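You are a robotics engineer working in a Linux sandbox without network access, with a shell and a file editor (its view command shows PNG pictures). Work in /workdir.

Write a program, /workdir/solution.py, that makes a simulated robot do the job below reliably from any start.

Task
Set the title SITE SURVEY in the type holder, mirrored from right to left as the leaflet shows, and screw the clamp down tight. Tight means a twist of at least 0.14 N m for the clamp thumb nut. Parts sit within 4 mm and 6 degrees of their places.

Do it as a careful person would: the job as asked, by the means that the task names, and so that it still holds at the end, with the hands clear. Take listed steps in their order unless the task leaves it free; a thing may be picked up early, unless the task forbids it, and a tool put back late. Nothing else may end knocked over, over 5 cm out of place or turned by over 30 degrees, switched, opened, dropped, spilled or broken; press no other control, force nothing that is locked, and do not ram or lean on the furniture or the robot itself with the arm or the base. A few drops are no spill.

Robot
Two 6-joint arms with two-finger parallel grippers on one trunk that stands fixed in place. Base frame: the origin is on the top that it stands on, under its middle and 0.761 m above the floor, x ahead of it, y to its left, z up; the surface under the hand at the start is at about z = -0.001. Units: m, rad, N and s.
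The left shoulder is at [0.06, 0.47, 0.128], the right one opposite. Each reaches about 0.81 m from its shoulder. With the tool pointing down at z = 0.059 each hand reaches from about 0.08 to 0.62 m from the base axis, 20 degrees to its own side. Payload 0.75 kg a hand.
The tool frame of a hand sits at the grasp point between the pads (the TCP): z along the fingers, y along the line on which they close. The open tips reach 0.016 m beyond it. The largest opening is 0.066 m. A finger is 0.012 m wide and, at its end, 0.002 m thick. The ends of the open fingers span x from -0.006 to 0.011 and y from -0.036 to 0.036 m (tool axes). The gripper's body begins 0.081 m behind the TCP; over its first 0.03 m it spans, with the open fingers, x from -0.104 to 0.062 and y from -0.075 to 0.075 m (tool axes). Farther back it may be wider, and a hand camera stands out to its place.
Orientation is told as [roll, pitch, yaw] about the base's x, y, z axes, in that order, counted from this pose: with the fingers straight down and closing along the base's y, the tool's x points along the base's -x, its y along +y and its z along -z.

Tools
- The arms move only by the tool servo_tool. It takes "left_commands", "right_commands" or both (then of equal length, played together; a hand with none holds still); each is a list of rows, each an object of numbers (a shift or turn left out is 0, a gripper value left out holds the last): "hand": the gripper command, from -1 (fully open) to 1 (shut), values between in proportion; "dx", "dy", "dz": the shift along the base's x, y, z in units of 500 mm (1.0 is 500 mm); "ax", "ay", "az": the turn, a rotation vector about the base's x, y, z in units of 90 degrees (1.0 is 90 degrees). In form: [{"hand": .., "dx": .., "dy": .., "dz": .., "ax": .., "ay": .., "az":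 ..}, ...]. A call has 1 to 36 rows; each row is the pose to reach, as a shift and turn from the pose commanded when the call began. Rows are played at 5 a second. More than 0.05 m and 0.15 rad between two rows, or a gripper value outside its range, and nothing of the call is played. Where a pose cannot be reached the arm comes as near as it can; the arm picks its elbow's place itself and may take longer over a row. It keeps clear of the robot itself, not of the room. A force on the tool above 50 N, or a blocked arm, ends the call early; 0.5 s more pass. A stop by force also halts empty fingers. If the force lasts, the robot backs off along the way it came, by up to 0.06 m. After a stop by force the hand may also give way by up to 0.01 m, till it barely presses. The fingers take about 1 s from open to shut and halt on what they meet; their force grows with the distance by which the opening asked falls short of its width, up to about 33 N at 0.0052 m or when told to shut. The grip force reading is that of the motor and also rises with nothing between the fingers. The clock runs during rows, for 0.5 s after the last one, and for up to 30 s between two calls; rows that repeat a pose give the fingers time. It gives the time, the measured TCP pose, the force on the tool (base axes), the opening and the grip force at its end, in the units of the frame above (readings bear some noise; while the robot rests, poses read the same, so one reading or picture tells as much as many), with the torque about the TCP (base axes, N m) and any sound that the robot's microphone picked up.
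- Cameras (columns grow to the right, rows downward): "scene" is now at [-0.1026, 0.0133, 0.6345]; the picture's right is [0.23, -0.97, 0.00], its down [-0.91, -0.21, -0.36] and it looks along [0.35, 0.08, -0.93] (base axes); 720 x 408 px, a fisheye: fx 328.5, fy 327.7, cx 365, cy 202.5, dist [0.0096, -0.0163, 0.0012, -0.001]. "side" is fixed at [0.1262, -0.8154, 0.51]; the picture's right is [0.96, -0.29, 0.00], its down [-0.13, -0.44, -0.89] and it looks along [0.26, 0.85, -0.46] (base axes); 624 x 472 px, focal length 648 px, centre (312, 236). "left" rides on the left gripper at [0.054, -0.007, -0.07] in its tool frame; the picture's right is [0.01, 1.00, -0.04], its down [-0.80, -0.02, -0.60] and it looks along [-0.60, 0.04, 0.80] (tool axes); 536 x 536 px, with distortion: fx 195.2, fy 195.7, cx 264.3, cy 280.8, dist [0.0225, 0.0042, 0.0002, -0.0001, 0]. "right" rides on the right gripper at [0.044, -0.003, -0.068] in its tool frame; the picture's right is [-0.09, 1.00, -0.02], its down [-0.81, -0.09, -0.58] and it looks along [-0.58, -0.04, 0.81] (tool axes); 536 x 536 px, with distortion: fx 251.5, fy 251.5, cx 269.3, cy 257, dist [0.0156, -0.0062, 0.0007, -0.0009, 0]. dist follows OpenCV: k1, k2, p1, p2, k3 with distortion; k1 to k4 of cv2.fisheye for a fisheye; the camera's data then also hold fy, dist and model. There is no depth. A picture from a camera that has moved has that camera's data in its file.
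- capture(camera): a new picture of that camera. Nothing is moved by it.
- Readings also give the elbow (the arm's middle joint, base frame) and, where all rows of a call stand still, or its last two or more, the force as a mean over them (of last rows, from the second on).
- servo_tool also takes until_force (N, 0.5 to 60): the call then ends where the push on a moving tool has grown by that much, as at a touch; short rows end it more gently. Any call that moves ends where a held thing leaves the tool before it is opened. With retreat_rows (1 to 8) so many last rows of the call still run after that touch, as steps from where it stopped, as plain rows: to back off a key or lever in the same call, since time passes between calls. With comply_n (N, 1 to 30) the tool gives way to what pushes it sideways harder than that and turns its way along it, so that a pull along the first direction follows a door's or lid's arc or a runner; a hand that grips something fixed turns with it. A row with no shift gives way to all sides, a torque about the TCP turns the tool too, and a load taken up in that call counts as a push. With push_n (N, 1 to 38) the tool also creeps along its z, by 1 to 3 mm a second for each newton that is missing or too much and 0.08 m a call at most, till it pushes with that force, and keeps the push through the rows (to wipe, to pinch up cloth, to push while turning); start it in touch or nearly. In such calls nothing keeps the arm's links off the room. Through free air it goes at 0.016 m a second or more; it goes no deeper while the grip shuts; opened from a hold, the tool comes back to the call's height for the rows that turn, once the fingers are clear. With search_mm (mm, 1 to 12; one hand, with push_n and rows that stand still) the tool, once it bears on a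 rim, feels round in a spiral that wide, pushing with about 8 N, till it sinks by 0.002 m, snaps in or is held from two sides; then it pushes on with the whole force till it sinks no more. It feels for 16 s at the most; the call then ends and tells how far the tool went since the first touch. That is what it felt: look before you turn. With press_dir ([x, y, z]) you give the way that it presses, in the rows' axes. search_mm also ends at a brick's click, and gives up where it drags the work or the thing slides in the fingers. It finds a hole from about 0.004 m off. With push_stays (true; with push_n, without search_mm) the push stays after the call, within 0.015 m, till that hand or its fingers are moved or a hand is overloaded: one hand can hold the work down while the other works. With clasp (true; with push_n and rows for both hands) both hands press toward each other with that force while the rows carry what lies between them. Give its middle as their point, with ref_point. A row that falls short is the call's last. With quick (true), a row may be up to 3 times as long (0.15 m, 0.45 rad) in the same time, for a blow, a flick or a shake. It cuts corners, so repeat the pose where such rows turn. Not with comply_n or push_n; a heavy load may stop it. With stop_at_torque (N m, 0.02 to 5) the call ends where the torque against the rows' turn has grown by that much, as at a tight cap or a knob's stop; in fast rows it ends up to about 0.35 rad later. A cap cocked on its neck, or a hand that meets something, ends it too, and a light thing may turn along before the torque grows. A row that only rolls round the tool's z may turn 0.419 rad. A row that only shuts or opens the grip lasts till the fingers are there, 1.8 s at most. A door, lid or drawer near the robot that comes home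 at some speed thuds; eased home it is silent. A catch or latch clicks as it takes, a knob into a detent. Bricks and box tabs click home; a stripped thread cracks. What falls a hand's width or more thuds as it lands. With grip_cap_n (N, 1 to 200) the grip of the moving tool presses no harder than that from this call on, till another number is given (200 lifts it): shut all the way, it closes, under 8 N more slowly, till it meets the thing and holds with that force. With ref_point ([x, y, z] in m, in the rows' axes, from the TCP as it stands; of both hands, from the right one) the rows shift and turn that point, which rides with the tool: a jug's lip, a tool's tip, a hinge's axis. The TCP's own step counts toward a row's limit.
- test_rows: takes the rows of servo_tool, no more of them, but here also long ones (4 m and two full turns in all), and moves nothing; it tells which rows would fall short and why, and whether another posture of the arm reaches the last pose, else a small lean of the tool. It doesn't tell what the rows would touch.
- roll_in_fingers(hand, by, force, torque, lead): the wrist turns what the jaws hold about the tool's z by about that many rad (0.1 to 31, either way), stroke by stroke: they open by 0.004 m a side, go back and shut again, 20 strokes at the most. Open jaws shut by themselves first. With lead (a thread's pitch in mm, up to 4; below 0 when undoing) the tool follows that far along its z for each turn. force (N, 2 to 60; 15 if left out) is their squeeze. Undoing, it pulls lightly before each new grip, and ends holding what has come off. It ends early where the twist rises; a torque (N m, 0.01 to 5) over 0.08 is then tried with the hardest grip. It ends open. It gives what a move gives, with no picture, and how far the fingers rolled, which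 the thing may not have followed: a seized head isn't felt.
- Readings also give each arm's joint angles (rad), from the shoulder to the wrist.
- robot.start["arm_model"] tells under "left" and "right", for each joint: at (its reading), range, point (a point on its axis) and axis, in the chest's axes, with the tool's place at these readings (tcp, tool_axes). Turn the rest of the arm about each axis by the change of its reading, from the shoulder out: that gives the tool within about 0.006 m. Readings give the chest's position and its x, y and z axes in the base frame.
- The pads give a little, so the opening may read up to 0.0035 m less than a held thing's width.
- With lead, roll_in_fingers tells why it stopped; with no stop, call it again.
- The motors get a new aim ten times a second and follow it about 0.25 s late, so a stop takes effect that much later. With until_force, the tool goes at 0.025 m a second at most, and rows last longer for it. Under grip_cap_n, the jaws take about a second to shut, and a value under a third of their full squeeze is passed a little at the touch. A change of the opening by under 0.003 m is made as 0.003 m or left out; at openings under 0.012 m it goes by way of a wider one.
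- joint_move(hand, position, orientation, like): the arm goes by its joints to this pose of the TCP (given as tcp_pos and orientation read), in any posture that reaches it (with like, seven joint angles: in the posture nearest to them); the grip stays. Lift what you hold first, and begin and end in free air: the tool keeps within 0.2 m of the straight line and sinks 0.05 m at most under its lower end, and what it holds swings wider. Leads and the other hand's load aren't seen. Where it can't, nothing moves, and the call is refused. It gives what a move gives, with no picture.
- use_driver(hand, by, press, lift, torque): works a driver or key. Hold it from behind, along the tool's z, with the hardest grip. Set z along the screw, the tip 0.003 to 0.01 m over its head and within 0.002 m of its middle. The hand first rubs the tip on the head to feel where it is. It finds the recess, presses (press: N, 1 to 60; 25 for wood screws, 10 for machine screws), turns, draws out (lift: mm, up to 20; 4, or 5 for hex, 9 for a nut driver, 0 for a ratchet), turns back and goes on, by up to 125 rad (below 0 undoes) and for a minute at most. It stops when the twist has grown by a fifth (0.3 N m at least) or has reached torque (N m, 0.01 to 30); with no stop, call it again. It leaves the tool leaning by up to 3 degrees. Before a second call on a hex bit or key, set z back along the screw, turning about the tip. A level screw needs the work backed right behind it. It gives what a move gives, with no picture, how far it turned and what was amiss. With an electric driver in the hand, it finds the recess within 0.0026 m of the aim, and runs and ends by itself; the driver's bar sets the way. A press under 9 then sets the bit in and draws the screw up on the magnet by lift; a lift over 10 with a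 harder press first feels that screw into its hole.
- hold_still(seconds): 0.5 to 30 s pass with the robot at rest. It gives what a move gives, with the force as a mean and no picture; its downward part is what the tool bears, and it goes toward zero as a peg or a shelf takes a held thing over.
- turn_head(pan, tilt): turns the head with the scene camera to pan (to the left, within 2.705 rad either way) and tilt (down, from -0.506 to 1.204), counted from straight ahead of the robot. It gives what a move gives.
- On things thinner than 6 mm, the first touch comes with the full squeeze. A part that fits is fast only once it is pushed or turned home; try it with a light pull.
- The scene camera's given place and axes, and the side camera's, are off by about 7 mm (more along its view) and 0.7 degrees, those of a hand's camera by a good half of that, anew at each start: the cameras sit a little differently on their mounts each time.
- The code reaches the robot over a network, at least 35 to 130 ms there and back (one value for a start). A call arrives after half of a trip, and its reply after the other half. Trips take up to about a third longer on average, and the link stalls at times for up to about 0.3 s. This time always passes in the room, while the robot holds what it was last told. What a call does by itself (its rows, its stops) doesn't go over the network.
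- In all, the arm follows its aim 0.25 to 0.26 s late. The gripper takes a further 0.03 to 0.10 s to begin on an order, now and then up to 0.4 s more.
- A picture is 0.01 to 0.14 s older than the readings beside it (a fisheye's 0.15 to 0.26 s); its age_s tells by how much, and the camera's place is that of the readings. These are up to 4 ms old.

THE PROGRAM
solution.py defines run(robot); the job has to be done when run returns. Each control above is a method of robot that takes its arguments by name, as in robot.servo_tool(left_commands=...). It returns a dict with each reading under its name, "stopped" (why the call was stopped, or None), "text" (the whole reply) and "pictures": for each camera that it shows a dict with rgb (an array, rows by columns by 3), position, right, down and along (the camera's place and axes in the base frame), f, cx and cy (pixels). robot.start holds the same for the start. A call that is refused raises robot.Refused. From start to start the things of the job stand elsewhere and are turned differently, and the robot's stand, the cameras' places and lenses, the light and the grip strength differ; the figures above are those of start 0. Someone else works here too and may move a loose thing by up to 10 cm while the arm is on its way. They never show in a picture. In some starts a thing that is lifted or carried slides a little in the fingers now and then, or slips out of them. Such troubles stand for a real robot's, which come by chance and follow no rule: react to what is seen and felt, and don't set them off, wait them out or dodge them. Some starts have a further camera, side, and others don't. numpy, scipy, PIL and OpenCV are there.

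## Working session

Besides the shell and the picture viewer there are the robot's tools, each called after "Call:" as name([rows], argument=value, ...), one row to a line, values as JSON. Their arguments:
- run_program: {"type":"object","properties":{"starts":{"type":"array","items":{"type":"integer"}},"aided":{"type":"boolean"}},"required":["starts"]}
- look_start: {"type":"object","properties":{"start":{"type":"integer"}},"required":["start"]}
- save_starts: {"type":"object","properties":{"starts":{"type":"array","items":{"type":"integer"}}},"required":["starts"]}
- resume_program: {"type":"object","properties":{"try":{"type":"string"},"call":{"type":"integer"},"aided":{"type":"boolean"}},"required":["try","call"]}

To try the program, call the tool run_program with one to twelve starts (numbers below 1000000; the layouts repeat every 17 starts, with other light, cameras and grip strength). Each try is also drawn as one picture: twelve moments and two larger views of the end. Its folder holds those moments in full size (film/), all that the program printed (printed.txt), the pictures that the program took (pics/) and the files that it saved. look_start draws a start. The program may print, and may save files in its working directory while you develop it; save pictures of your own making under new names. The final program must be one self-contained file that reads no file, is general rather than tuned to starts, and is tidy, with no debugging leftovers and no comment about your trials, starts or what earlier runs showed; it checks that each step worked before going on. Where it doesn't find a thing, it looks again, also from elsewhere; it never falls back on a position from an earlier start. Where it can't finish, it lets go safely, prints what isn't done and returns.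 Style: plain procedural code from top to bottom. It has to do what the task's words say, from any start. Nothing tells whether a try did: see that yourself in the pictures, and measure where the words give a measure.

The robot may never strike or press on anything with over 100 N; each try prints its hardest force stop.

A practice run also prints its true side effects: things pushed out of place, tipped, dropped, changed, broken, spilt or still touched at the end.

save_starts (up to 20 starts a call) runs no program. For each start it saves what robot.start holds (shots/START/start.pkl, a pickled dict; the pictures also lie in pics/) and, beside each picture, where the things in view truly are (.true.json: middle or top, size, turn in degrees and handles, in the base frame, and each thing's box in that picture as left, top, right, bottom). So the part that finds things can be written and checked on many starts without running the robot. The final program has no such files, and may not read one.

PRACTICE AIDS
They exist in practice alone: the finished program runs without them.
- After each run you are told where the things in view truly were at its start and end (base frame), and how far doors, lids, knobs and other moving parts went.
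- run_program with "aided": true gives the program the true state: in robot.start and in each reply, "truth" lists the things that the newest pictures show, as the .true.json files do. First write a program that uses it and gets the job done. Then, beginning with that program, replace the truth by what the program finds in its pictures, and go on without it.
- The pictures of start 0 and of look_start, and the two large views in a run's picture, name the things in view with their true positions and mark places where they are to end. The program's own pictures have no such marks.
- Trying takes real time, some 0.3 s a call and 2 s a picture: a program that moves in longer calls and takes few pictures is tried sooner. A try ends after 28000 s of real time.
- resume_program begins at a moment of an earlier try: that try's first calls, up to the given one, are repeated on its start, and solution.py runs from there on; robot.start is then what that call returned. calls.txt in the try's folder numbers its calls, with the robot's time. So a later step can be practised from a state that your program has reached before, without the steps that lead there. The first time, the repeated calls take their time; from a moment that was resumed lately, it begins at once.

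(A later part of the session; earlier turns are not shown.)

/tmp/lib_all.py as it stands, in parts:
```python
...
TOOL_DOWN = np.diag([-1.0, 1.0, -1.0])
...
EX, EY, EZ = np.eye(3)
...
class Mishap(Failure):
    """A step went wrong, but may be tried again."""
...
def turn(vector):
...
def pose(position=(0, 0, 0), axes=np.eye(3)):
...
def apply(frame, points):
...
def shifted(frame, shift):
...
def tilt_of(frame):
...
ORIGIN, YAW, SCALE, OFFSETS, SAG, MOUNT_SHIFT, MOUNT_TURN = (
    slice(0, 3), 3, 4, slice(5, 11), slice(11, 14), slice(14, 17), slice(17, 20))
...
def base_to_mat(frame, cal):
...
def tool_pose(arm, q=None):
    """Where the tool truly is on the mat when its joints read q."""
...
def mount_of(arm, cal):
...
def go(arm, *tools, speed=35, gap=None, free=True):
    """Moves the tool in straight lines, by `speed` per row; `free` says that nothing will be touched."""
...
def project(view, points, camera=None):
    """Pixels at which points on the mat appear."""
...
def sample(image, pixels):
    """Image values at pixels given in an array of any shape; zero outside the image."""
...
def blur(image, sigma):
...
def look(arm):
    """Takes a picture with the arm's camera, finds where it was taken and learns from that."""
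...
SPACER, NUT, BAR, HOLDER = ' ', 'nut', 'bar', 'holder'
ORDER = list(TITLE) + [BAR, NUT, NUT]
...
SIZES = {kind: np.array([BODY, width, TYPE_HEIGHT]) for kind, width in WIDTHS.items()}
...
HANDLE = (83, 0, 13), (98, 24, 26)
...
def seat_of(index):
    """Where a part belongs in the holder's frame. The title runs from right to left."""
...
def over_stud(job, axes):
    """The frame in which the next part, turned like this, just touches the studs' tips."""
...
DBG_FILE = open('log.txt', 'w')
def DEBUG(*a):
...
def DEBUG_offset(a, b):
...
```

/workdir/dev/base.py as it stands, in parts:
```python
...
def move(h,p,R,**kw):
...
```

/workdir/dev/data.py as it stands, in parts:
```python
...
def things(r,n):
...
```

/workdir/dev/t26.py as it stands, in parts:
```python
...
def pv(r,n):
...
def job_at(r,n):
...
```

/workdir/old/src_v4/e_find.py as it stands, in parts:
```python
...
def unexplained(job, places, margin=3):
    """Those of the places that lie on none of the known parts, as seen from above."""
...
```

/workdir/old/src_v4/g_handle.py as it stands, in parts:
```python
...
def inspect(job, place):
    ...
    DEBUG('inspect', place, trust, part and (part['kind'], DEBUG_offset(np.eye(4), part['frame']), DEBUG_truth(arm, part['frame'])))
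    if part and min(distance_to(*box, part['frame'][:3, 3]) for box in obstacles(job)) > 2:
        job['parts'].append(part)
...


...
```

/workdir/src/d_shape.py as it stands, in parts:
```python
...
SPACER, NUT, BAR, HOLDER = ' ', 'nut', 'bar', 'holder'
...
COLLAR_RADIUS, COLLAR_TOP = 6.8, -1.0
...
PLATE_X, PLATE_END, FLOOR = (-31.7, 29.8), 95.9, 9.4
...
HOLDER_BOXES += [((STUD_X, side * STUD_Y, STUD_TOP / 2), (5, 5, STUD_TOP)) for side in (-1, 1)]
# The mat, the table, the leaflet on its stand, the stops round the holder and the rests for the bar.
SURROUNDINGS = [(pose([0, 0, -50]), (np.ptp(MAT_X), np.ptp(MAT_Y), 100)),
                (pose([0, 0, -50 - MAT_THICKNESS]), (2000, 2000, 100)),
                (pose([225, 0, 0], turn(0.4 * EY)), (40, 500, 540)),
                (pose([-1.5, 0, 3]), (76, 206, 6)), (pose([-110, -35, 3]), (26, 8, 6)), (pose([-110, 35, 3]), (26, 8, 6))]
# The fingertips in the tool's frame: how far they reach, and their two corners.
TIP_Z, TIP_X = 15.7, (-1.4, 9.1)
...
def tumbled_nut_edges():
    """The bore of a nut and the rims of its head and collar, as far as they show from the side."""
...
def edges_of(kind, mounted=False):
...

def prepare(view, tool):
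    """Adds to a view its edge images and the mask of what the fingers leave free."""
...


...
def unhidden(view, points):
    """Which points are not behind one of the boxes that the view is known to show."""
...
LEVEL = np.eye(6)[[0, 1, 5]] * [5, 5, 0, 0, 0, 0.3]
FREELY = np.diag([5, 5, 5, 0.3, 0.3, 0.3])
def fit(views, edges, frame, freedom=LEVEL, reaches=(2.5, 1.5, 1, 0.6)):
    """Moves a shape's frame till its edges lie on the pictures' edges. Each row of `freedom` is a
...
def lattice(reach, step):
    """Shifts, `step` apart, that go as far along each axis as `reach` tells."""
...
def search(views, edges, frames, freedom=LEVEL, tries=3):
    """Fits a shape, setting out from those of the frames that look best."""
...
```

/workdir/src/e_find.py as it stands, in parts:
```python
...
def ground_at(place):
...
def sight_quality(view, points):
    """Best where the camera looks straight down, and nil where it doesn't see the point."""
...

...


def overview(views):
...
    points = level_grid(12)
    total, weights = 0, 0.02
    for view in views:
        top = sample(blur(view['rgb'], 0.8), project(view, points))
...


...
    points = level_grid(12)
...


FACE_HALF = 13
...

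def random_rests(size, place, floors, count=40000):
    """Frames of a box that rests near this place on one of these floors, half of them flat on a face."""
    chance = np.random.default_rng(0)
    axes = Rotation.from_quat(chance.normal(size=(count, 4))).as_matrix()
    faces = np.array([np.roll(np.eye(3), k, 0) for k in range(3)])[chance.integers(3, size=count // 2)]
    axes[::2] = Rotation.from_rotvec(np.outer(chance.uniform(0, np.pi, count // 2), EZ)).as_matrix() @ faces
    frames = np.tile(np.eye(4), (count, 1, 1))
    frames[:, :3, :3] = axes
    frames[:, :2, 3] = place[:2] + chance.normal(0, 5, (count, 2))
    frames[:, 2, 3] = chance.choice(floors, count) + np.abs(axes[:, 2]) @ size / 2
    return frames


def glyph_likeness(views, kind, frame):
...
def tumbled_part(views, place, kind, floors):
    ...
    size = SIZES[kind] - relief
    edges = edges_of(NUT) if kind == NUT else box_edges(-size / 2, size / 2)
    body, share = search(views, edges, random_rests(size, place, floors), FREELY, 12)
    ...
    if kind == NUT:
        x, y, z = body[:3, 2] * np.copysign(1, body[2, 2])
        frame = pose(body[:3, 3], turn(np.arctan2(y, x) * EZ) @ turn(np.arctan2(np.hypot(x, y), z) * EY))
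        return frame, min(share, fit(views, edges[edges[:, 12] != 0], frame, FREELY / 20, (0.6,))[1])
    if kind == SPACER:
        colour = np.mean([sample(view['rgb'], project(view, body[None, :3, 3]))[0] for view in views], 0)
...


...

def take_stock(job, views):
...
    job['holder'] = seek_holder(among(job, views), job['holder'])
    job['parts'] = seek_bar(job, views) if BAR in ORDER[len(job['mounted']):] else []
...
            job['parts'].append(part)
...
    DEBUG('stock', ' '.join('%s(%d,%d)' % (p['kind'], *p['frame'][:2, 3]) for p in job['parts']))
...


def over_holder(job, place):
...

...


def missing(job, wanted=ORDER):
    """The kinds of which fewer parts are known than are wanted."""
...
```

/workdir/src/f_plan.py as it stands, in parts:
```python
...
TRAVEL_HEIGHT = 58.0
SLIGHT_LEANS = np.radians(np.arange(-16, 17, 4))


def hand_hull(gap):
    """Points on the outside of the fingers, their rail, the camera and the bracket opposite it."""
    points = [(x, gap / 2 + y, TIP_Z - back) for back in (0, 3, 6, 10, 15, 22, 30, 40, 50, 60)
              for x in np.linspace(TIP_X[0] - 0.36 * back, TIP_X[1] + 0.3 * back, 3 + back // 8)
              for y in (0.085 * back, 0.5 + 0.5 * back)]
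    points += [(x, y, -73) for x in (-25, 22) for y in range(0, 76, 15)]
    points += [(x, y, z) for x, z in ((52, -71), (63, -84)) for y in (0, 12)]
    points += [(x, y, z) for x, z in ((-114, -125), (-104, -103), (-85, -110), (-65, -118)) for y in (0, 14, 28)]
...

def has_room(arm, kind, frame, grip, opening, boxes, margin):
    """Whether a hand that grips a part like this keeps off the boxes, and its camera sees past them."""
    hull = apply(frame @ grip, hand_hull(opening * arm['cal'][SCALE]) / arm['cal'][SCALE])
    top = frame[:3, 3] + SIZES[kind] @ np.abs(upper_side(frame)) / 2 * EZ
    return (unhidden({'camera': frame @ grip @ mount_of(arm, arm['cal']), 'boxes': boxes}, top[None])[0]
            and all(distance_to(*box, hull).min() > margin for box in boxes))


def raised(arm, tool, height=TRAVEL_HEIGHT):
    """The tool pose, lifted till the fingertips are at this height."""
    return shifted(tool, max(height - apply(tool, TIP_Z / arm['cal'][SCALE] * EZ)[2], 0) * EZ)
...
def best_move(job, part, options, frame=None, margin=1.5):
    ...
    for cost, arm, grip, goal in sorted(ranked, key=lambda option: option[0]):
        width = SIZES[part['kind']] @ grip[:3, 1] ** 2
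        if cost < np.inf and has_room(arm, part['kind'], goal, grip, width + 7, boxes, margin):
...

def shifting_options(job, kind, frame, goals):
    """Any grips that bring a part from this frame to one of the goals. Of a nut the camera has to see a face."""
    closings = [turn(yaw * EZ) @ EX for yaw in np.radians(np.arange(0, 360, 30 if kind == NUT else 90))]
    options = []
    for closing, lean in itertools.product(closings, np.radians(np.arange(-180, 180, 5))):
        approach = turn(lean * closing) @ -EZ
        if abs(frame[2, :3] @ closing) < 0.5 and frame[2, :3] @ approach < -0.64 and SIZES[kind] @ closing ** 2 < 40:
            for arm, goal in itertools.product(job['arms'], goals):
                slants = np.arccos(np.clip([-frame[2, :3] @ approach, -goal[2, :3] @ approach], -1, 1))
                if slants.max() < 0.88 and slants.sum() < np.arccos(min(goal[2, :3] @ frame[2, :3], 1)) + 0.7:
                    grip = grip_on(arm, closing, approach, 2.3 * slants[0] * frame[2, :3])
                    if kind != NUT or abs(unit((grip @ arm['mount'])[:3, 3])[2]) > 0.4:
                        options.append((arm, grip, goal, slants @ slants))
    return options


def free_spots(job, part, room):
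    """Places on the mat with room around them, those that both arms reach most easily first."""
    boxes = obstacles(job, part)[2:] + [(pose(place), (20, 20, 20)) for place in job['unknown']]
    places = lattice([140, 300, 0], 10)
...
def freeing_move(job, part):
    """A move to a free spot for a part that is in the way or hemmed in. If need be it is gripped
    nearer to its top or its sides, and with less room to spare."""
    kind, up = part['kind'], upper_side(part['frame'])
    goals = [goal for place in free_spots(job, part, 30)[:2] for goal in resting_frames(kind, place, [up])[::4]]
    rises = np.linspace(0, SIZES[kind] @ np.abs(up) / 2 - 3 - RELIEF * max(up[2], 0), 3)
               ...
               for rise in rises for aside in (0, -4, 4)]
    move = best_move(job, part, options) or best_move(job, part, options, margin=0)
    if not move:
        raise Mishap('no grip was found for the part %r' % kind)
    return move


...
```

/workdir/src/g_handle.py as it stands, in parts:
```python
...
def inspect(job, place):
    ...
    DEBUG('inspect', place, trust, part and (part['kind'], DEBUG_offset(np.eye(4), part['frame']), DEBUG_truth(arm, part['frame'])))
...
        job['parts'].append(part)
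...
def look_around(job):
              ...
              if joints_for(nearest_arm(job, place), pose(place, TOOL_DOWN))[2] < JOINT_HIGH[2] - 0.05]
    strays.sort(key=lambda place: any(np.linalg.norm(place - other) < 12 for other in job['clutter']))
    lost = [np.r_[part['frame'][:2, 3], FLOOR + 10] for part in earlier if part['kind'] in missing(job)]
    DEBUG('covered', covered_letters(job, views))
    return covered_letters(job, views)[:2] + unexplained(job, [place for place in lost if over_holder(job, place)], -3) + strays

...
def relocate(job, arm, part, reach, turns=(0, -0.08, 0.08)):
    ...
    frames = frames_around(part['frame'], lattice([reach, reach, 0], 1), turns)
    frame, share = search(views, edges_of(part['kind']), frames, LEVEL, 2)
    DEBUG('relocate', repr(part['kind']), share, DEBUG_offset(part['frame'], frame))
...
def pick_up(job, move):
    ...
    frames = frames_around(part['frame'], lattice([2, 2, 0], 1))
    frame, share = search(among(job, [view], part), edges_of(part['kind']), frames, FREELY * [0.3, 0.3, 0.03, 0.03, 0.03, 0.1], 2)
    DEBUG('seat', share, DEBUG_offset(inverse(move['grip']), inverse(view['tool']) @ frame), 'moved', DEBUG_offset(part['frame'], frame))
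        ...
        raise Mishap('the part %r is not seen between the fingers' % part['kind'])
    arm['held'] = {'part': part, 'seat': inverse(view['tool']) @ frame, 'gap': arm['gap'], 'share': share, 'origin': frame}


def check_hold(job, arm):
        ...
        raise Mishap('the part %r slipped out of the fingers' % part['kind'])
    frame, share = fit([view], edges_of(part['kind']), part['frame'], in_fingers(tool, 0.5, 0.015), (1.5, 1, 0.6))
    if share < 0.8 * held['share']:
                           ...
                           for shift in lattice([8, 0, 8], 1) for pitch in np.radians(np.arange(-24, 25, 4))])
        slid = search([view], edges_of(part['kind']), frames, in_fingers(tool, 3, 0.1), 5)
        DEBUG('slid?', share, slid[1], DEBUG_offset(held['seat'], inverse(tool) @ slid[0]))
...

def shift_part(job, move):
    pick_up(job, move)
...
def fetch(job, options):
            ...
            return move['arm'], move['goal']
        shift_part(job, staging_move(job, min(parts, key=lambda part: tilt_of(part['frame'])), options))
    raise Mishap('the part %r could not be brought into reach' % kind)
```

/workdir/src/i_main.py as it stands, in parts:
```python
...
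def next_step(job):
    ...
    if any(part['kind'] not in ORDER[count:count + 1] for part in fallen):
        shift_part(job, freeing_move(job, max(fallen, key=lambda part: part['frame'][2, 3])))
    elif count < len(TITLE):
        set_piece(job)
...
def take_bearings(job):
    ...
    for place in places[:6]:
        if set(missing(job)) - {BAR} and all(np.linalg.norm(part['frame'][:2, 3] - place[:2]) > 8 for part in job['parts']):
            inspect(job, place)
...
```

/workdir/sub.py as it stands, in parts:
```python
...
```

```bash
cd /workdir && python3 - <<'E'
from sub import *
func('e_find.py','spots','''
def contrast_of(change):
    return np.hypot(1.6 * change.mean(2), 2 * (change[..., 2] - change[..., 0]))


def overview(views):
    """Two maps as seen from above: how each point's tone differs from its surroundings, and whether it stands out."""
    points = level_grid(12)
    total, weights = 0, 0.02
    for view in views:
        top = sample(blur(view['rgb'], 0.8), project(view, points))
        tone = np.log(top + 30) - np.log(cv2.medianBlur(top.astype(np.uint8), 33) + 30.0)
        weight = cv2.erode(sight_quality(view, points), np.ones((5, 5)))[..., None]
        total = total + weight * np.dstack([tone, np.clip((contrast_of(tone) - 0.15) / 0.35, 0, 1)])
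        weights = weights + weight
    return (total / weights)[..., :3], (total / weights)[..., 3]


def spots(job, standing_out):
    """Marks on the map the middles of small things that stand out, other than the known ones."""
    points = level_grid(12)
    for frame, size in [(part['frame'], SIZES[part['kind']]) for part in known_parts(job)] + [(pose(HANDLE[0]), HANDLE[1])]:
        standing_out = standing_out * (distance_to(frame, size, points + (frame[2, 3] - 12) * EZ) > 3)
    bumps = blur(standing_out, 2.5)
    return (bumps == cv2.dilate(bumps, np.ones((11, 11)))) & (bumps > 0.25)
''')
func('e_find.py','take_stock','''
def take_stock(job, views):
    """Lists the loose parts that stand upright. Gives the spots where something else may lie, first
    those that are prominent and were not there at the first look."""
    job['holder'] = seek_holder(among(job, views), job['holder'])
    job['parts'] = seek_bar(job, views) if BAR in ORDER[len(job['mounted']):] else []
    tones, standing_out = overview(views)
    for point in level_grid(12)[spots(job, standing_out)]:
        part = upright_part(views, point + ground_at(point) * EZ)
        if part and is_vacant(job, part['frame'][:3, 3]) and not over_holder(job, part['frame'][:3, 3]):
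            job['parts'].append(part)
    others = spots(job, standing_out)
    strays = [point + ground_at(point) * EZ for point in level_grid(12)[others]]
    prominences = [prominence(views, place) for place in strays]
    novelty = contrast_of(blur(tones - job.setdefault('first_tones', tones), 1.5))[others]
    job['unknown'] = [place for place, value in zip(strays, prominences) if value > 0.45]
    DEBUG('stock', ' '.join('%s(%d,%d)' % (p['kind'], *p['frame'][:2, 3]) for p in job['parts']))
    DEBUG('strays', len(strays), ' '.join('%.2f+%.2f(%d,%d)' % (prominences[i], novelty[i], *strays[i][:2]) for i in np.argsort(-novelty - prominences)[:6]), 'missing', missing(job))
    return [strays[i] for i in np.argsort(-novelty - prominences)]
''')
func('e_find.py','unexplained','''
def is_vacant(job, place):
    """Whether a place lies outside all known things."""
    return all(distance_to(*box, place) > 2 for box in obstacles(job))
''')
sub('g_handle.py','''    if part and min(distance_to(*box, part['frame'][:3, 3]) for box in obstacles(job)) > 2:''','''    if part and is_vacant(job, part['frame'][:3, 3]):''')
E
grep -n "unexplained" src/[a-m]_*.py
cd dev; cat > t57.py <<'E'
from t32 import *
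import io, dbg
for s in sys.argv[1:]:
    r=Run(27,s)
    ns=[int(re.match(r'\[(\d+)',l).group(1)) for l in open(r.dir+'/log.txt') if '] stock' in l]
    first=overview([pv(r,m) for m in range(1,21)])[0]
    out=[]
    for n in ns:
        job=job_at(r,max(n,21)); V=[pv(r,m) for m in range(n-19,n+1)]
        job['parts']=[]; job['first_tones']=first
        dbg.DBG_FILE=io.StringIO()
        strays=take_stock(job,V)
        T={}
        board=[t['centre'] for m in r.D['truths'] for t in r.D['truths'][m] if t['name']=='type job board'][0]
        cal=r.views[n]['arm']['cal'].copy(); cal[ORIGIN]=1000*np.array(board)
        for m in range(n-19,n+1):
            for t in r.D['truths'][m]:
                if 'centre' in t and ('brass' in t['name'] or 'nut' in t['name'] or 'spacer' in t['name']):
                    p=base_to_mat(pose(1000*np.array(t['centre'])),cal)[:3,3]
                    if min(np.linalg.norm(p-q['frame'][:3,3]) for q in known_parts(job))>12: T[tuple((p//5))]=(t['name'],p)
        for name,p in T.values():
            d=np.linalg.norm(np.array(strays)[:,:2]-p[:2],axis=1); i=d.argmin()
            out.append('%d %s d%.0f r%d/%d'%(n,name.split()[1][:3],d[i],i,len(T)))
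            if i>=len(T) or d[i]>8: out.append('\n   '+str(p.round())+dbg.DBG_FILE.getvalue().split('strays')[1])
    print(s,'; '.join(out),flush=True)
E
(python3 t57.py 5 6 16 > /tmp/a.txt &  python3 t57.py 7 8 17 > /tmp/b.txt; wait); cat /tmp/a.txt /tmp/b.txt | sed 's/  */ /g'
```

```text
src/g_handle.py:78:    return covered_letters(job, views)[:2] + unexplained(job, [place for place in lost if over_holder(job, place)], -3) + strays
5 105 t d2 r0/1; 220 s d2 r0/1; 277 r d5 r0/1; 328 e d3 r0/1; 364 e d0 r0/1; 415 y d5 r0/1; 519 thu d3 r4/1; 
 [-51. -94. 10.] 44 0.56+0.90(-112,-34) 0.46+0.96(-110,36) 0.41+0.66(-240,364) 0.43+0.63(-26,-92) 0.28+0.68(-54,-94) 0.00+0.84(0,402) missing ['nut']
; 571 thu d3 r5/1; 
 [-51. -94. 10.] 37 0.54+0.89(-110,-36) 0.40+0.96(-110,34) 0.09+1.15(-242,-356) 0.22+0.94(-42,32) 0.10+0.85(30,402) 0.27+0.64(-54,-92) missing ['nut']
; 623 thu d3 r3/1; 
 [-51. -94. 10.] 41 0.51+0.99(-110,36) 0.58+0.87(-110,-34) 0.47+0.47(-22,-92) 0.27+0.66(-54,-94) 0.13+0.66(-14,-398) 0.26+0.49(-42,-46) missing ['nut']

6 50 i d0 r0/1; 157 s d3 r0/1; 211 s d2 r0/1; 256 u d2 r0/1; 292 u d1 r0/1; 323 u d3 r0/1
16 43 s d3 r0/1; 85 i d1 r1/2; 85 s d2 r0/2; 146 t d1 r1/2; 146 s d1 r0/2; 186 t d3 r0/2; 186 s d2 r1/2; 236 e d2 r1/2; 236 s d1 r0/2; 280 s d1 r0/1; 366 r d3 r0/1; 416 v d4 r0/1; 445 v d4 r0/1; 474 v d4 r0/1
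7 43 s d1 r0/1; 85 s d1 r0/2; 85 i d4 r1/2; 141 s d2 r0/1; 178 s d1 r0/2; 178 e d5 r1/2; 239 s d2 r0/2; 239 spa d3 r2/2; 
 [67. 52. 6.] 50 0.89+2.12(-64,-84) 0.06+0.95(2,-402) 0.28+0.70(64,52) 0.16+0.65(-120,-400) 0.08+0.70(122,398) 0.00+0.75(138,392) missing ['S', ' ']
; 321 s d1 r0/2; 321 l d1 r1/2; 384 r d1 r1/2; 384 l d2 r0/2; 430 v d3 r1/2; 430 l d2 r0/2; 491 e d1 r1/2; 491 l d2 r0/2; 546 l d2 r0/1; 571 y d3 r1/2; 571 l d2 r0/2; 630 thu d2 r1/2; 630 l d2 r0/2; 699 thu d3 r2/2; 
 [-45. 46. 11.] 41 0.95+2.32(-72,-280) 0.54+0.96(-110,34) 0.35+0.97(-46,44) 0.05+1.04(6,-402) 0.59+0.37(-110,-34) 0.20+0.66(124,396) missing ['nut']
; 699 l d2 r0/2; 751 thu d3 r1/2; 751 l d2 r0/2; 803 thu d3 r2/2; 
 [-45. 46. 11.] 40 0.90+2.23(-72,-280) 0.03+1.61(-252,328) 0.52+1.06(-46,44) 0.53+0.97(-110,34) 0.57+0.60(-112,-34) 0.05+0.94(-6,400) missing ['nut']
; 803 l d2 r0/2
8 94 i d3 r0/1; 157 r d19 r0/2; 
 [ 41. -287. 12.] 63 0.88+2.26(24,-294) 0.27+0.51(-174,-30) 0.27+0.45(-134,14) 0.29+0.34(-174,2) 0.09+0.52(90,398) 0.31+0.25(-128,-58) missing ['E', 'R']
; 157 e d6 r0/2; 221 spa d14 r40/2; 
 [ 9. -19. 17.] 61 0.92+2.39(18,-296) 0.04+1.39(-252,-336) 0.26+0.63(-14,400) 0.13+0.72(0,-400) 0.29+0.43(-164,378) 0.26+0.36(-174,-190) missing ['E', ' ']
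; 221 e d6 r0/2; 298 s d2 r1/3; 298 r d19 r0/3; 
 [ 42. -289. 12.] 68 0.92+2.23(24,-294) 0.65+1.47(8,34) 0.00+1.00(-258,-344) 0.23+0.45(-174,-24) 0.30+0.30(-132,4) 0.05+0.51(104,-398) missing ['S', 'E', 'R']
; 298 e d7 r0/3; 374 u d2 r1/3; 374 r d23 r0/3; 
 [ 47. -289. 12.] 64 0.87+2.22(24,-294) 0.47+1.33(8,48) 0.22+0.55(-258,-348) 0.01+0.62(152,-386) 0.57+0.03(-168,374) 0.00+0.57(164,378) missing ['E', 'U', 'R']
; 374 e d6 r0/3; 441 e d5 r0/1; 507 e d8 r0/1; 
 [ 23. -302. 6.] 56 0.93+2.39(18,-296) 0.28+0.56(-174,-22) 0.06+0.57(-30,-400) 0.07+0.50(-202,414) 0.15+0.42(92,400) 0.24+0.30(-40,400) missing ['E']
; 549 e d7 r0/1; 621 y d4 r0/1
17 73 i d3 r0/1; 104 i d3 r0/1; 135 i d2 r1/1; 
 [ -4. -48. 24.] 57 0.23+1.52(-246,-380) 0.26+1.03(-2,-48) 0.20+0.81(-28,-400) 0.25+0.64(-150,-398) 0.36+0.33(-26,-82) 0.17+0.52(-42,398) missing ['I']
```

```bash
cd /workdir && python3 - <<'E'
from sub import *
sub('d_shape.py','''# The mat, the table, the leaflet on its stand, the stops round the holder and the rests for the bar.
''','''BAR_RESTS = [(pose([-110, y, 3]), (26, 8, 6)) for y in (-35, 35)]
# The mat, the table, the leaflet on its stand and the stops round the holder.
''')
sub('d_shape.py','''(76, 206, 6)), (pose([-110, -35, 3]), (26, 8, 6)), (pose([-110, 35, 3]), (26, 8, 6))]''','''(76, 206, 6))] + BAR_RESTS''')
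sub('d_shape.py','''def prepare(view''','''def part_edges(part):
    return tumbled_nut_edges() if part['kind'] == NUT and tilt_of(part['frame']) > 0.5 else edges_of(part['kind'])


def prepare(view''')
sub('e_find.py','''    for frame, size in [(part['frame'], SIZES[part['kind']]) for part in known_parts(job)] + [(pose(HANDLE[0]), HANDLE[1])]:
''','''    boxes = [(part['frame'], SIZES[part['kind']]) for part in known_parts(job)]
    for frame, size in boxes + BAR_RESTS + [(pose(HANDLE[0]), HANDLE[1])]:
''')
sub('e_find.py','''    return [strays[i] for i in np.argsort(-novelty - prominences)]''','''    return [strays[i] for i in np.argsort(-(novelty + 0.3) * prominences)]''')
sub('e_find.py','''for i in np.argsort(-novelty - prominences)[:6])''','''for i in np.argsort(-(novelty + 0.3) * prominences)[:6])''')
func('e_find.py','random_rests','''
def random_rests(size, place, floors, count=40000):
    """Frames of a box that rests near this place on one of these floors, half of them flat on a face."""
    chance = np.random.default_rng(0)
    axes = Rotation.from_quat(chance.normal(size=(count, 4))).as_matrix()
    faces = chance.choice(Rotation.create_group('O').as_matrix(), count // 2)
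    axes[::2] = Rotation.from_rotvec(np.outer(chance.uniform(0, np.pi, count // 2), EZ)).as_matrix() @ faces
    frames = np.tile(np.eye(4), (count, 1, 1))
    frames[:, :3, :3] = axes
    frames[:, :2, 3] = place[:2] + chance.normal(0, 5, (count, 2))
    frames[:, 2, 3] = chance.choice(floors, count) + np.abs(axes[:, 2]) @ size / 2
    return frames
''')
sub('e_find.py','''    edges = edges_of(NUT) if kind == NUT''','''    edges = tumbled_nut_edges() if kind == NUT''')
sub('e_find.py','''        x, y, z = body[:3, 2] * np.copysign(1, body[2, 2])
        frame = pose(body[:3, 3], turn(np.arctan2(y, x) * EZ) @ turn(np.arctan2(np.hypot(x, y), z) * EY))
        return frame, min(share, fit(views, edges[edges[:, 12] != 0], frame, FREELY / 20, (0.6,))[1])
''','''        return pose(body[:3, 3], turn(np.arctan2(body[1, 2], body[0, 2]) * EZ) @ turn(tilt_of(body) * EY)), share
''')
sub('g_handle.py','''    strays.sort(key=lambda place: any(np.linalg.norm(place - other) < 12 for other in job['clutter']))
    lost = [np.r_[part['frame'][:2, 3], FLOOR + 10] for part in earlier if part['kind'] in missing(job)]
''','''    lost = [np.r_[part['frame'][:2, 3], FLOOR + 10] for part in earlier if part['kind'] in missing(job)]
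    strays.sort(key=lambda place: is_near(place, job['clutter']) - is_near(place, lost))
''')
sub('g_handle.py','''unexplained(job, [place for place in lost if over_holder(job, place)], -3) + strays''','''strays[:1] + [place for place in lost if over_holder(job, place)] + strays[1:]''')
sub('e_find.py','''def missing(job''','''def is_near(place, others):
    return any(np.linalg.norm(place[:2] - other[:2]) < 10 for other in others)


def missing(job''')
sub('i_main.py','''all(np.linalg.norm(part['frame'][:2, 3] - place[:2]) > 8 for part in job['parts'])''','''not is_near(place, [part['frame'][:3, 3] for part in job['parts']])''')

func('f_plan.py','has_room','''
def has_room(arm, kind, frame, grip, opening, boxes, margin):
    """Whether a hand that closes on a part like this keeps off the boxes, and its camera sees past them."""
    scale, tool = arm['cal'][SCALE], frame @ grip
    fingers = np.vstack([finger_hull(gap * scale) for gap in np.linspace(width_in(kind, grip), opening, 3)])
    hull = apply(tool, np.vstack([fingers, HAND_HULL]) / scale)
    margins = margin + BODY_MARGIN * (np.arange(len(hull)) >= len(fingers))
    return (unhidden({'camera': tool @ mount_of(arm, arm['cal']), 'boxes': boxes}, top_of(kind, frame)[None])[0]
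            and all((distance_to(*box, hull) > margins).all() for box in boxes))
''')
func('f_plan.py','hand_hull','''
def finger_hull(gap):
    """Points on the outside of the fingers."""
    return np.vstack([(FINGER_HULL + gap / 2 * EY) * [1, side, 1] for side in (-1, 1)])


def width_in(kind, grip):
    return SIZES[kind] @ grip[:3, 1] ** 2


def top_of(kind, frame):
    return apply(frame, upper_side(frame) * SIZES[kind] / 2)
''')
sub('f_plan.py','''SLIGHT_LEANS = np.radians(np.arange(-16, 17, 4))
''','''SLIGHT_LEANS = np.radians(np.arange(-16, 17, 4))
# Points on a shut finger, and on the fingers' rail, the camera and the bracket opposite it.
FINGER_HULL = np.array([(x, y, TIP_Z - back) for back in (0, 3, 6, 10, 15, 22, 30, 40, 50, 60)
                        for x in np.linspace(TIP_X[0] - 0.36 * back, TIP_X[1] + 0.3 * back, 3 + back // 8)
                        for y in (0.085 * back, 0.5 + 0.5 * back)])
HAND_HULL = np.array([(x, y, z) for x, z, half in ((-25, -73, 75), (22, -73, 75), (52, -71, 12), (63, -84, 12), (-114, -125, 28),
                                                   (-104, -103, 28), (-85, -110, 28), (-65, -118, 28))
                      for y in np.linspace(-half, half, 2 + half // 8)])
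BODY_MARGIN = 7.0
''')
sub('f_plan.py','''width = SIZES[part['kind']] @ grip[:3, 1] ** 2''','''width = width_in(part['kind'], grip)''')
func('f_plan.py','shifting_options','''
def shifting_options(job, kind, frame, goals):
    """Any grips that bring a part from this frame to one of the goals; one from face to foot comes last."""
    closings = [turn(yaw * EZ) @ EX for yaw in np.radians(np.arange(0, 360, 30 if kind == NUT else 90))] + [EZ, -EZ]
    middle = (kind == NUT) * (COLLAR_TOP + SIZES[NUT][2] / 2) / 2 * EZ
    options = []
    for closing, lean in itertools.product(closings, np.radians(np.arange(-180, 180, 5))):
        approach = turn(lean * closing) @ (EX if closing[2] else -EZ)
        if abs(frame[2, :3] @ closing) < 0.5 and frame[2, :3] @ approach < -0.64 and SIZES[kind] @ closing ** 2 < 40:
            for arm, goal in itertools.product(job['arms'], goals):
                slants = np.arccos(np.clip([-frame[2, :3] @ approach, -goal[2, :3] @ approach], -1, 1))
                if slants.max() < 0.88 and slants.sum() < np.arccos(min(goal[2, :3] @ frame[2, :3], 1)) + 0.7:
                    grip = grip_on(arm, closing, approach, middle + 2.3 * slants[0] * frame[2, :3])
                    options.append((arm, grip, goal, slants @ slants + abs(closing[2])))
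    return options
''')
sub('f_plan.py','''def free_spots(job, part, room):
    """Places on the mat with room around them, those that both arms reach most easily first."""
''','''def free_spots(job, part):
    """Places on the mat with room for a part, those that both arms reach most easily first."""
    room = SIZES[part['kind']].max() / 2 + 18.5
''')
import re
for f in ('f_plan.py','i_main.py'):
    s=open('src/'+f).read().replace('free_spots(job, part, 30)','free_spots(job, part)'); open('src/'+f,'w').write(s)
sub('f_plan.py','''    move = best_move(job, part, options) or best_move(job, part, options, margin=0)
    if not move:
        raise Mishap('no grip was found for the part %r' % kind)
    return move
''','''    return best_move(job, part, options) or best_move(job, part, options, margin=0.3)
''')
sub('f_plan.py','''is in the way or hemmed in. If need be''','''is in the way or hemmed in, or None. If need be''')
func('g_handle.py','shift_part','''
def drag_clear(job, part):
    """Presses the shut fingers on a part and draws it to where it has most room."""
    body = apply(part['frame'], lattice([1, 1, 1], 0.25) * SIZES[part['kind']] / 2)

    def room(way):
        spaces = np.min([distance_to(*box, np.linspace(body + 4 * way, body + 16 * way, 4)) for box in obstacles(job, part)[2:]], 0)
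        return np.minimum(spaces, 15).mean() + 5 * min(spaces.min(), -1)

    yaw = max(np.radians(np.arange(0, 360, 15)), key=lambda yaw: room(turn(yaw * EZ) @ EY))
    top, way = top_of(part['kind'], part['frame']), turn(yaw * EZ) @ EY
    arm = nearest_arm(job, top)
    tool = min((pose(top, turn(angle * EZ) @ TOOL_DOWN) for angle in (yaw, yaw + np.pi)), key=lambda tool: strain(arm, tool))
    DEBUG('DRAG', repr(part['kind']), top, way)
    travel(arm, tool, 4)
    go(arm, shifted(tool, 5 * EZ), speed=15)
    go(arm, shifted(tool, -3 * EZ), shifted(tool, 16 * way - 3 * EZ), speed=3, free=False)
    DEBUG('dragged', DEBUG_offset(tool, tool_pose(arm)), arm['reply'][arm['name'] + '_contact_force'])
    go(arm, raised(arm, tool_pose(arm)), speed=15)


def shift_part(job, part, move):
    if not move:
        drag_clear(job, part)
        raise Mishap('the part %r had to be dragged clear' % part['kind'])
    pick_up(job, move)
    put_down(job, move['arm'], move['goal'])
''')
sub('g_handle.py','''        shift_part(job, staging_move(job, min(parts, key=lambda part: tilt_of(part['frame'])), options))
''','''        part = min(parts, key=lambda part: tilt_of(part['frame']))
        shift_part(job, part, staging_move(job, part, options))
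''')
sub('i_main.py','''        shift_part(job, freeing_move(job, max(fallen, key=lambda part: part['frame'][2, 3])))
''','''        uppermost = max(fallen, key=lambda part: part['frame'][2, 3])
        shift_part(job, uppermost, freeing_move(job, uppermost))
''')
sub('g_handle.py','''search(views, edges_of(part['kind']), frames, LEVEL, 2)''','''search(views, part_edges(part), frames, LEVEL, 2)''')
sub('g_handle.py','''search(among(job, [view], part), edges_of(part['kind']), frames''','''search(among(job, [view], part), part_edges(part), frames''')
sub('g_handle.py',"""'share': share, 'origin': frame}""","""'share': share,
                   'origin': frame, 'edges': part_edges(part)}""")
sub('g_handle.py','''fit([view], edges_of(part['kind']), part['frame'], in_f''','''fit([view], held['edges'], part['frame'], in_f''')
sub('g_handle.py','''search([view], edges_of(part['kind']), frames, in_f''','''search([view], held['edges'], frames, in_f''')
E
cat > dev/t58.py <<'E'
from t32 import *
for s,n in ((6,302),(17,114),(16,426),(8,676)):
    r=Run(27,s); job=job_at(r,n); c=len(job['mounted']); kind=ORDER[c]
    part=min([p for p in job['parts'] if p['kind']==kind],key=lambda p:np.linalg.norm(p['frame'][:3,3]))
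    opts=setting_options(job,kind,job['holder']@seat_of(c)) if kind!=BAR else bar_options(job, shifted(over_stud(job, turn(-0.13 * EY)), 3 * EZ))
    t=time.time()
    m=best_move(job,part,opts) or staging_move(job,part,opts)
    print(s,kind,DEBUG_offset(np.eye(4),part['frame']),m and (m['width'],m['opening'],round(m['cost'],2),(part['frame']@m['grip'])[:3,1],m['goal'][:3,3]),round(time.time()-t,1))
E
cd dev; python3 t58.py; cd ..; for s in 5 6 7 8 16 17; do echo $s $(./lg 27 $s 'DROPPED\|checkpoint' | grep -A1 DROPPED | tail -2); done
```

```text
6 U [ -9.3  63.2  20.4 -85.2 -51.8  39.3] (np.float64(23.2), np.float64(39.2), np.float64(1.48), array([-0.84,  0.53, -0.12]), array([-140. , -140. ,    8.5])) 1.7
17 I [ -4.2 -48.6  25.4  -1.1  -6.6  28.9] (np.float64(9.0), np.float64(25.0), np.float64(0.54), array([ 0.48, -0.88,  0.05]), array([-70. , -70. ,  11.6])) 1.0
16 V [  4.   41.   22.6   1.6 104.3  -3.4] (np.float64(23.2), np.float64(30.2), np.float64(1.8), array([-0.97,  0.06,  0.25]), array([-140. , -120. ,   10.5])) 1.7
8 bar [-52.2   5.3   4.8  -0.   -0.   -1. ] None 18.4
5 [499 1985] DROPPED 'nut' 30 33 [499 1994] checkpoint 1365
6 [236 910] DROPPED 'U' 11 14 [236 915] checkpoint 614
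7 [610 2502] DROPPED 'nut' 27 32 [610 2510] checkpoint 1557
8 [651 2726] DROPPED 'bar' 5 7 [651 2730] checkpoint 1630
16 [396 1563] DROPPED 'V' 7 8 [396 1567] checkpoint 995
17 [53 173] DROPPED 'I' 33 36 [53 182] checkpoint 132
```

```bash
cd /workdir && ls && wc -l src/*.py && cat mk.sh mkres.sh lg && cat src/debug.py src/x_main.py
```

```text
__pycache__
dev
lg
mk.sh
mkres.sh
old
overview.py
pics
runs
shots
solution.py
src
start0
sub.py
   186 src/a_geom.py
   141 src/b_move.py
   223 src/c_cam.py
   295 src/d_shape.py
    60 src/debug.py
   287 src/e_find.py
   188 src/f_plan.py
   240 src/g_handle.py
   209 src/h_clamp.py
    94 src/i_main.py
    47 src/x_collect.py
    44 src/x_drop.py
    10 src/x_fric.py
    14 src/x_ik.py
    14 src/x_main.py
    21 src/x_shape.py
     7 src/x_t1.py
     7 src/x_t2.py
    30 src/x_t3.py
  2117 total
#!/bin/bash
# usage: mk.sh main.py  -> builds a debug solution.py
cd /workdir/src; cat [a-m]_*.py debug.py $@ > ../solution.py; python3 -m py_compile ../solution.py
#!/bin/bash
# mkres.sh MAIN RUN START CALL
cd /workdir; ./mk.sh $1
python3 - $2 $3 $4 <<'P'
import sys,pickle,base64
D=pickle.load(open('/workdir/runs/%03d_start%s/dbg.pkl'%(int(sys.argv[1]),sys.argv[2]),'rb'))
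c=int(sys.argv[3])
open('/workdir/solution.py','a').write('\nDEBUG_STATE=%r\nDBG["calls"]=%d\n'%(base64.b64encode(D['checkpoints'][c]).decode(),c))
P
#!/bin/bash
# lg RUN START [grep pattern]
grep -v '\] grid\|\] anchor\|\] tips\|\] cal\|\] mat' /workdir/runs/$(printf %03d $1)_start$2/log.txt | sed 's/  */ /g; s/\[ /[/g; s/ \]/]/g; s/-0\. /0 /g; s/\. / /g' | grep -a "${3:-.}" | cut -c1-${W:-220}
import pickle, time
np.set_printoptions(precision=2, suppress=True, linewidth=200)
DBG = {'n': 0, 'log': [], 't': 0}
DBG_FILE = open('log.txt', 'w')
def DEBUG(*a):
    print('[%d %.0f]' % (DBG['n'], DBG['t']), *[round(float(x), 3) if isinstance(x, (float, np.floating)) else x for x in a], file=DBG_FILE, flush=True)
def DEBUG_note(arm, reply):
    DBG['t'] = reply['time']
    DBG['log'].append(dict(name=arm['name'], aim=arm.get('aim'), q=arm['q'], gap=arm['gap'], t=reply['time'], f=reply[arm['name'] + '_contact_force'], tq=reply[arm['name'] + '_torque'], gf=reply[arm['name'] + '_grasp_force'], ja=np.delete(reply[arm['name'] + '_joint angles'], 2), el=reply[arm['name'] + '_elbow'], p=reply[arm['name'] + '_tcp_pos'], o=reply[arm['name'] + '_orientation'], ch=reply['chest position']))
    extra = [l for l in reply['text'].split('\n') if not l.startswith(('time', 'left_', 'right_', 'chest', 'head')) and 'joints allow' not in l]
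    if reply['stopped'] or extra: DEBUG('REPLY', reply['stopped'], extra)
def DEBUG_picture(arm, picture, view):
    DBG['n'] += 1
    view['n'] = DBG['n']; view['stated'] = stated_camera(picture)
def DEBUG_view(arm, view):
    v = {k: x for k, x in view.items() if not (isinstance(x, np.ndarray) and x.size > 10000)}
    v['jpg'] = cv2.imencode('.png', view['rgb'].astype(np.uint8))[1].tobytes() if 0 else None
    v['sum'] = int(view['rgb'].astype(np.uint8).sum())
    v['arm'] = {k: x for k, x in arm.items() if k not in ('robot', 'reply', 'other') and not (isinstance(x, np.ndarray) and x.size > 10000)}
    DBG.setdefault('views', []).append(pickle.loads(pickle.dumps(v)))
def DEBUG_end():
    pickle.dump(DBG, open('dbg.pkl', 'wb'))
def DEBUG_settle(k, error):
    DBG.setdefault('settle', []).append((k, error))
def DEBUG_offset(a, b):
    o = offset(a, b)
    return np.r_[o[:3], np.degrees(o[3:])].round(1)
class DEBUG_Spy:
    def __init__(self, robot): self.robot = robot; DBG.setdefault('calls', 0)
    def __getattr__(self, k):
        f = getattr(self.robot, k)
        if k in ('start', 'Refused'): return f
        def g(**kw):
            DBG['calls'] += 1
            r = f(**kw)
            if k == 'capture':
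                DBG['truth'] = r.get('truth', []); DBG.setdefault('truths', {})[DBG['n'] + 1] = DBG['truth']
            return r
        return g
def DEBUG_checkpoint(job):
    robots = [arm.pop('robot') for arm in job['arms']]
    DBG.setdefault('checkpoints', {})[DBG['calls']] = pickle.dumps(job)
    for arm, robot in zip(job['arms'], robots): arm['robot'] = robot
    DEBUG('checkpoint', DBG['calls'])
def DEBUG_resume(robot):
    import base64
    job = pickle.loads(base64.b64decode(DEBUG_STATE))
    for arm in job['arms']: arm['robot'] = robot
    return job
def DEBUG_truth(arm, frame):
    arm = arm or DBG['views'][-1]['arm']
    ts = [t for t in DBG.get('truth', []) if 'centre' in t and 'yaw' in t and t['name'] not in ('type holder', 'type job board')]
    if not ts: return ''
    cal = arm['cal'].copy()
    for t in DBG['truth']:
        if t['name'] == 'type job board': DBG['board'] = t['centre']
    if 'board' in DBG: cal[ORIGIN] = 1000 * np.array(DBG['board'])
    ps = [base_to_mat(pose(1000 * np.array(t['centre'])), cal)[:3, 3] - frame[:3, 3] for t in ts]
    i = int(np.argmin(np.linalg.norm(ps, axis=1)))
    return 'TRUE %s %s yaw %d tilt %s' % (ts[i]['name'].replace('brass ', '').replace(' letter', ''), ps[i].round(1), ts[i]['yaw'] + 90 - np.degrees(cal[YAW]), ts[i].get('tilt'))
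def run(robot):
    robot = DEBUG_Spy(robot)
    job = {'arms': [], 'holder': np.eye(4), 'parts': [], 'unknown': [], 'clutter': [], 'mounted': [], 'tight': 0, 'surveys': 0}
    try:
        start_job(robot, job)
        work(robot, job)
        print('done')
    except Failure as failure:
        print('Not done:', failure, len(job['mounted']), job['tight'])
        free_hands(job)
    finally:
        DEBUG_end()
    for arm in job['arms']:
        park(arm)
```

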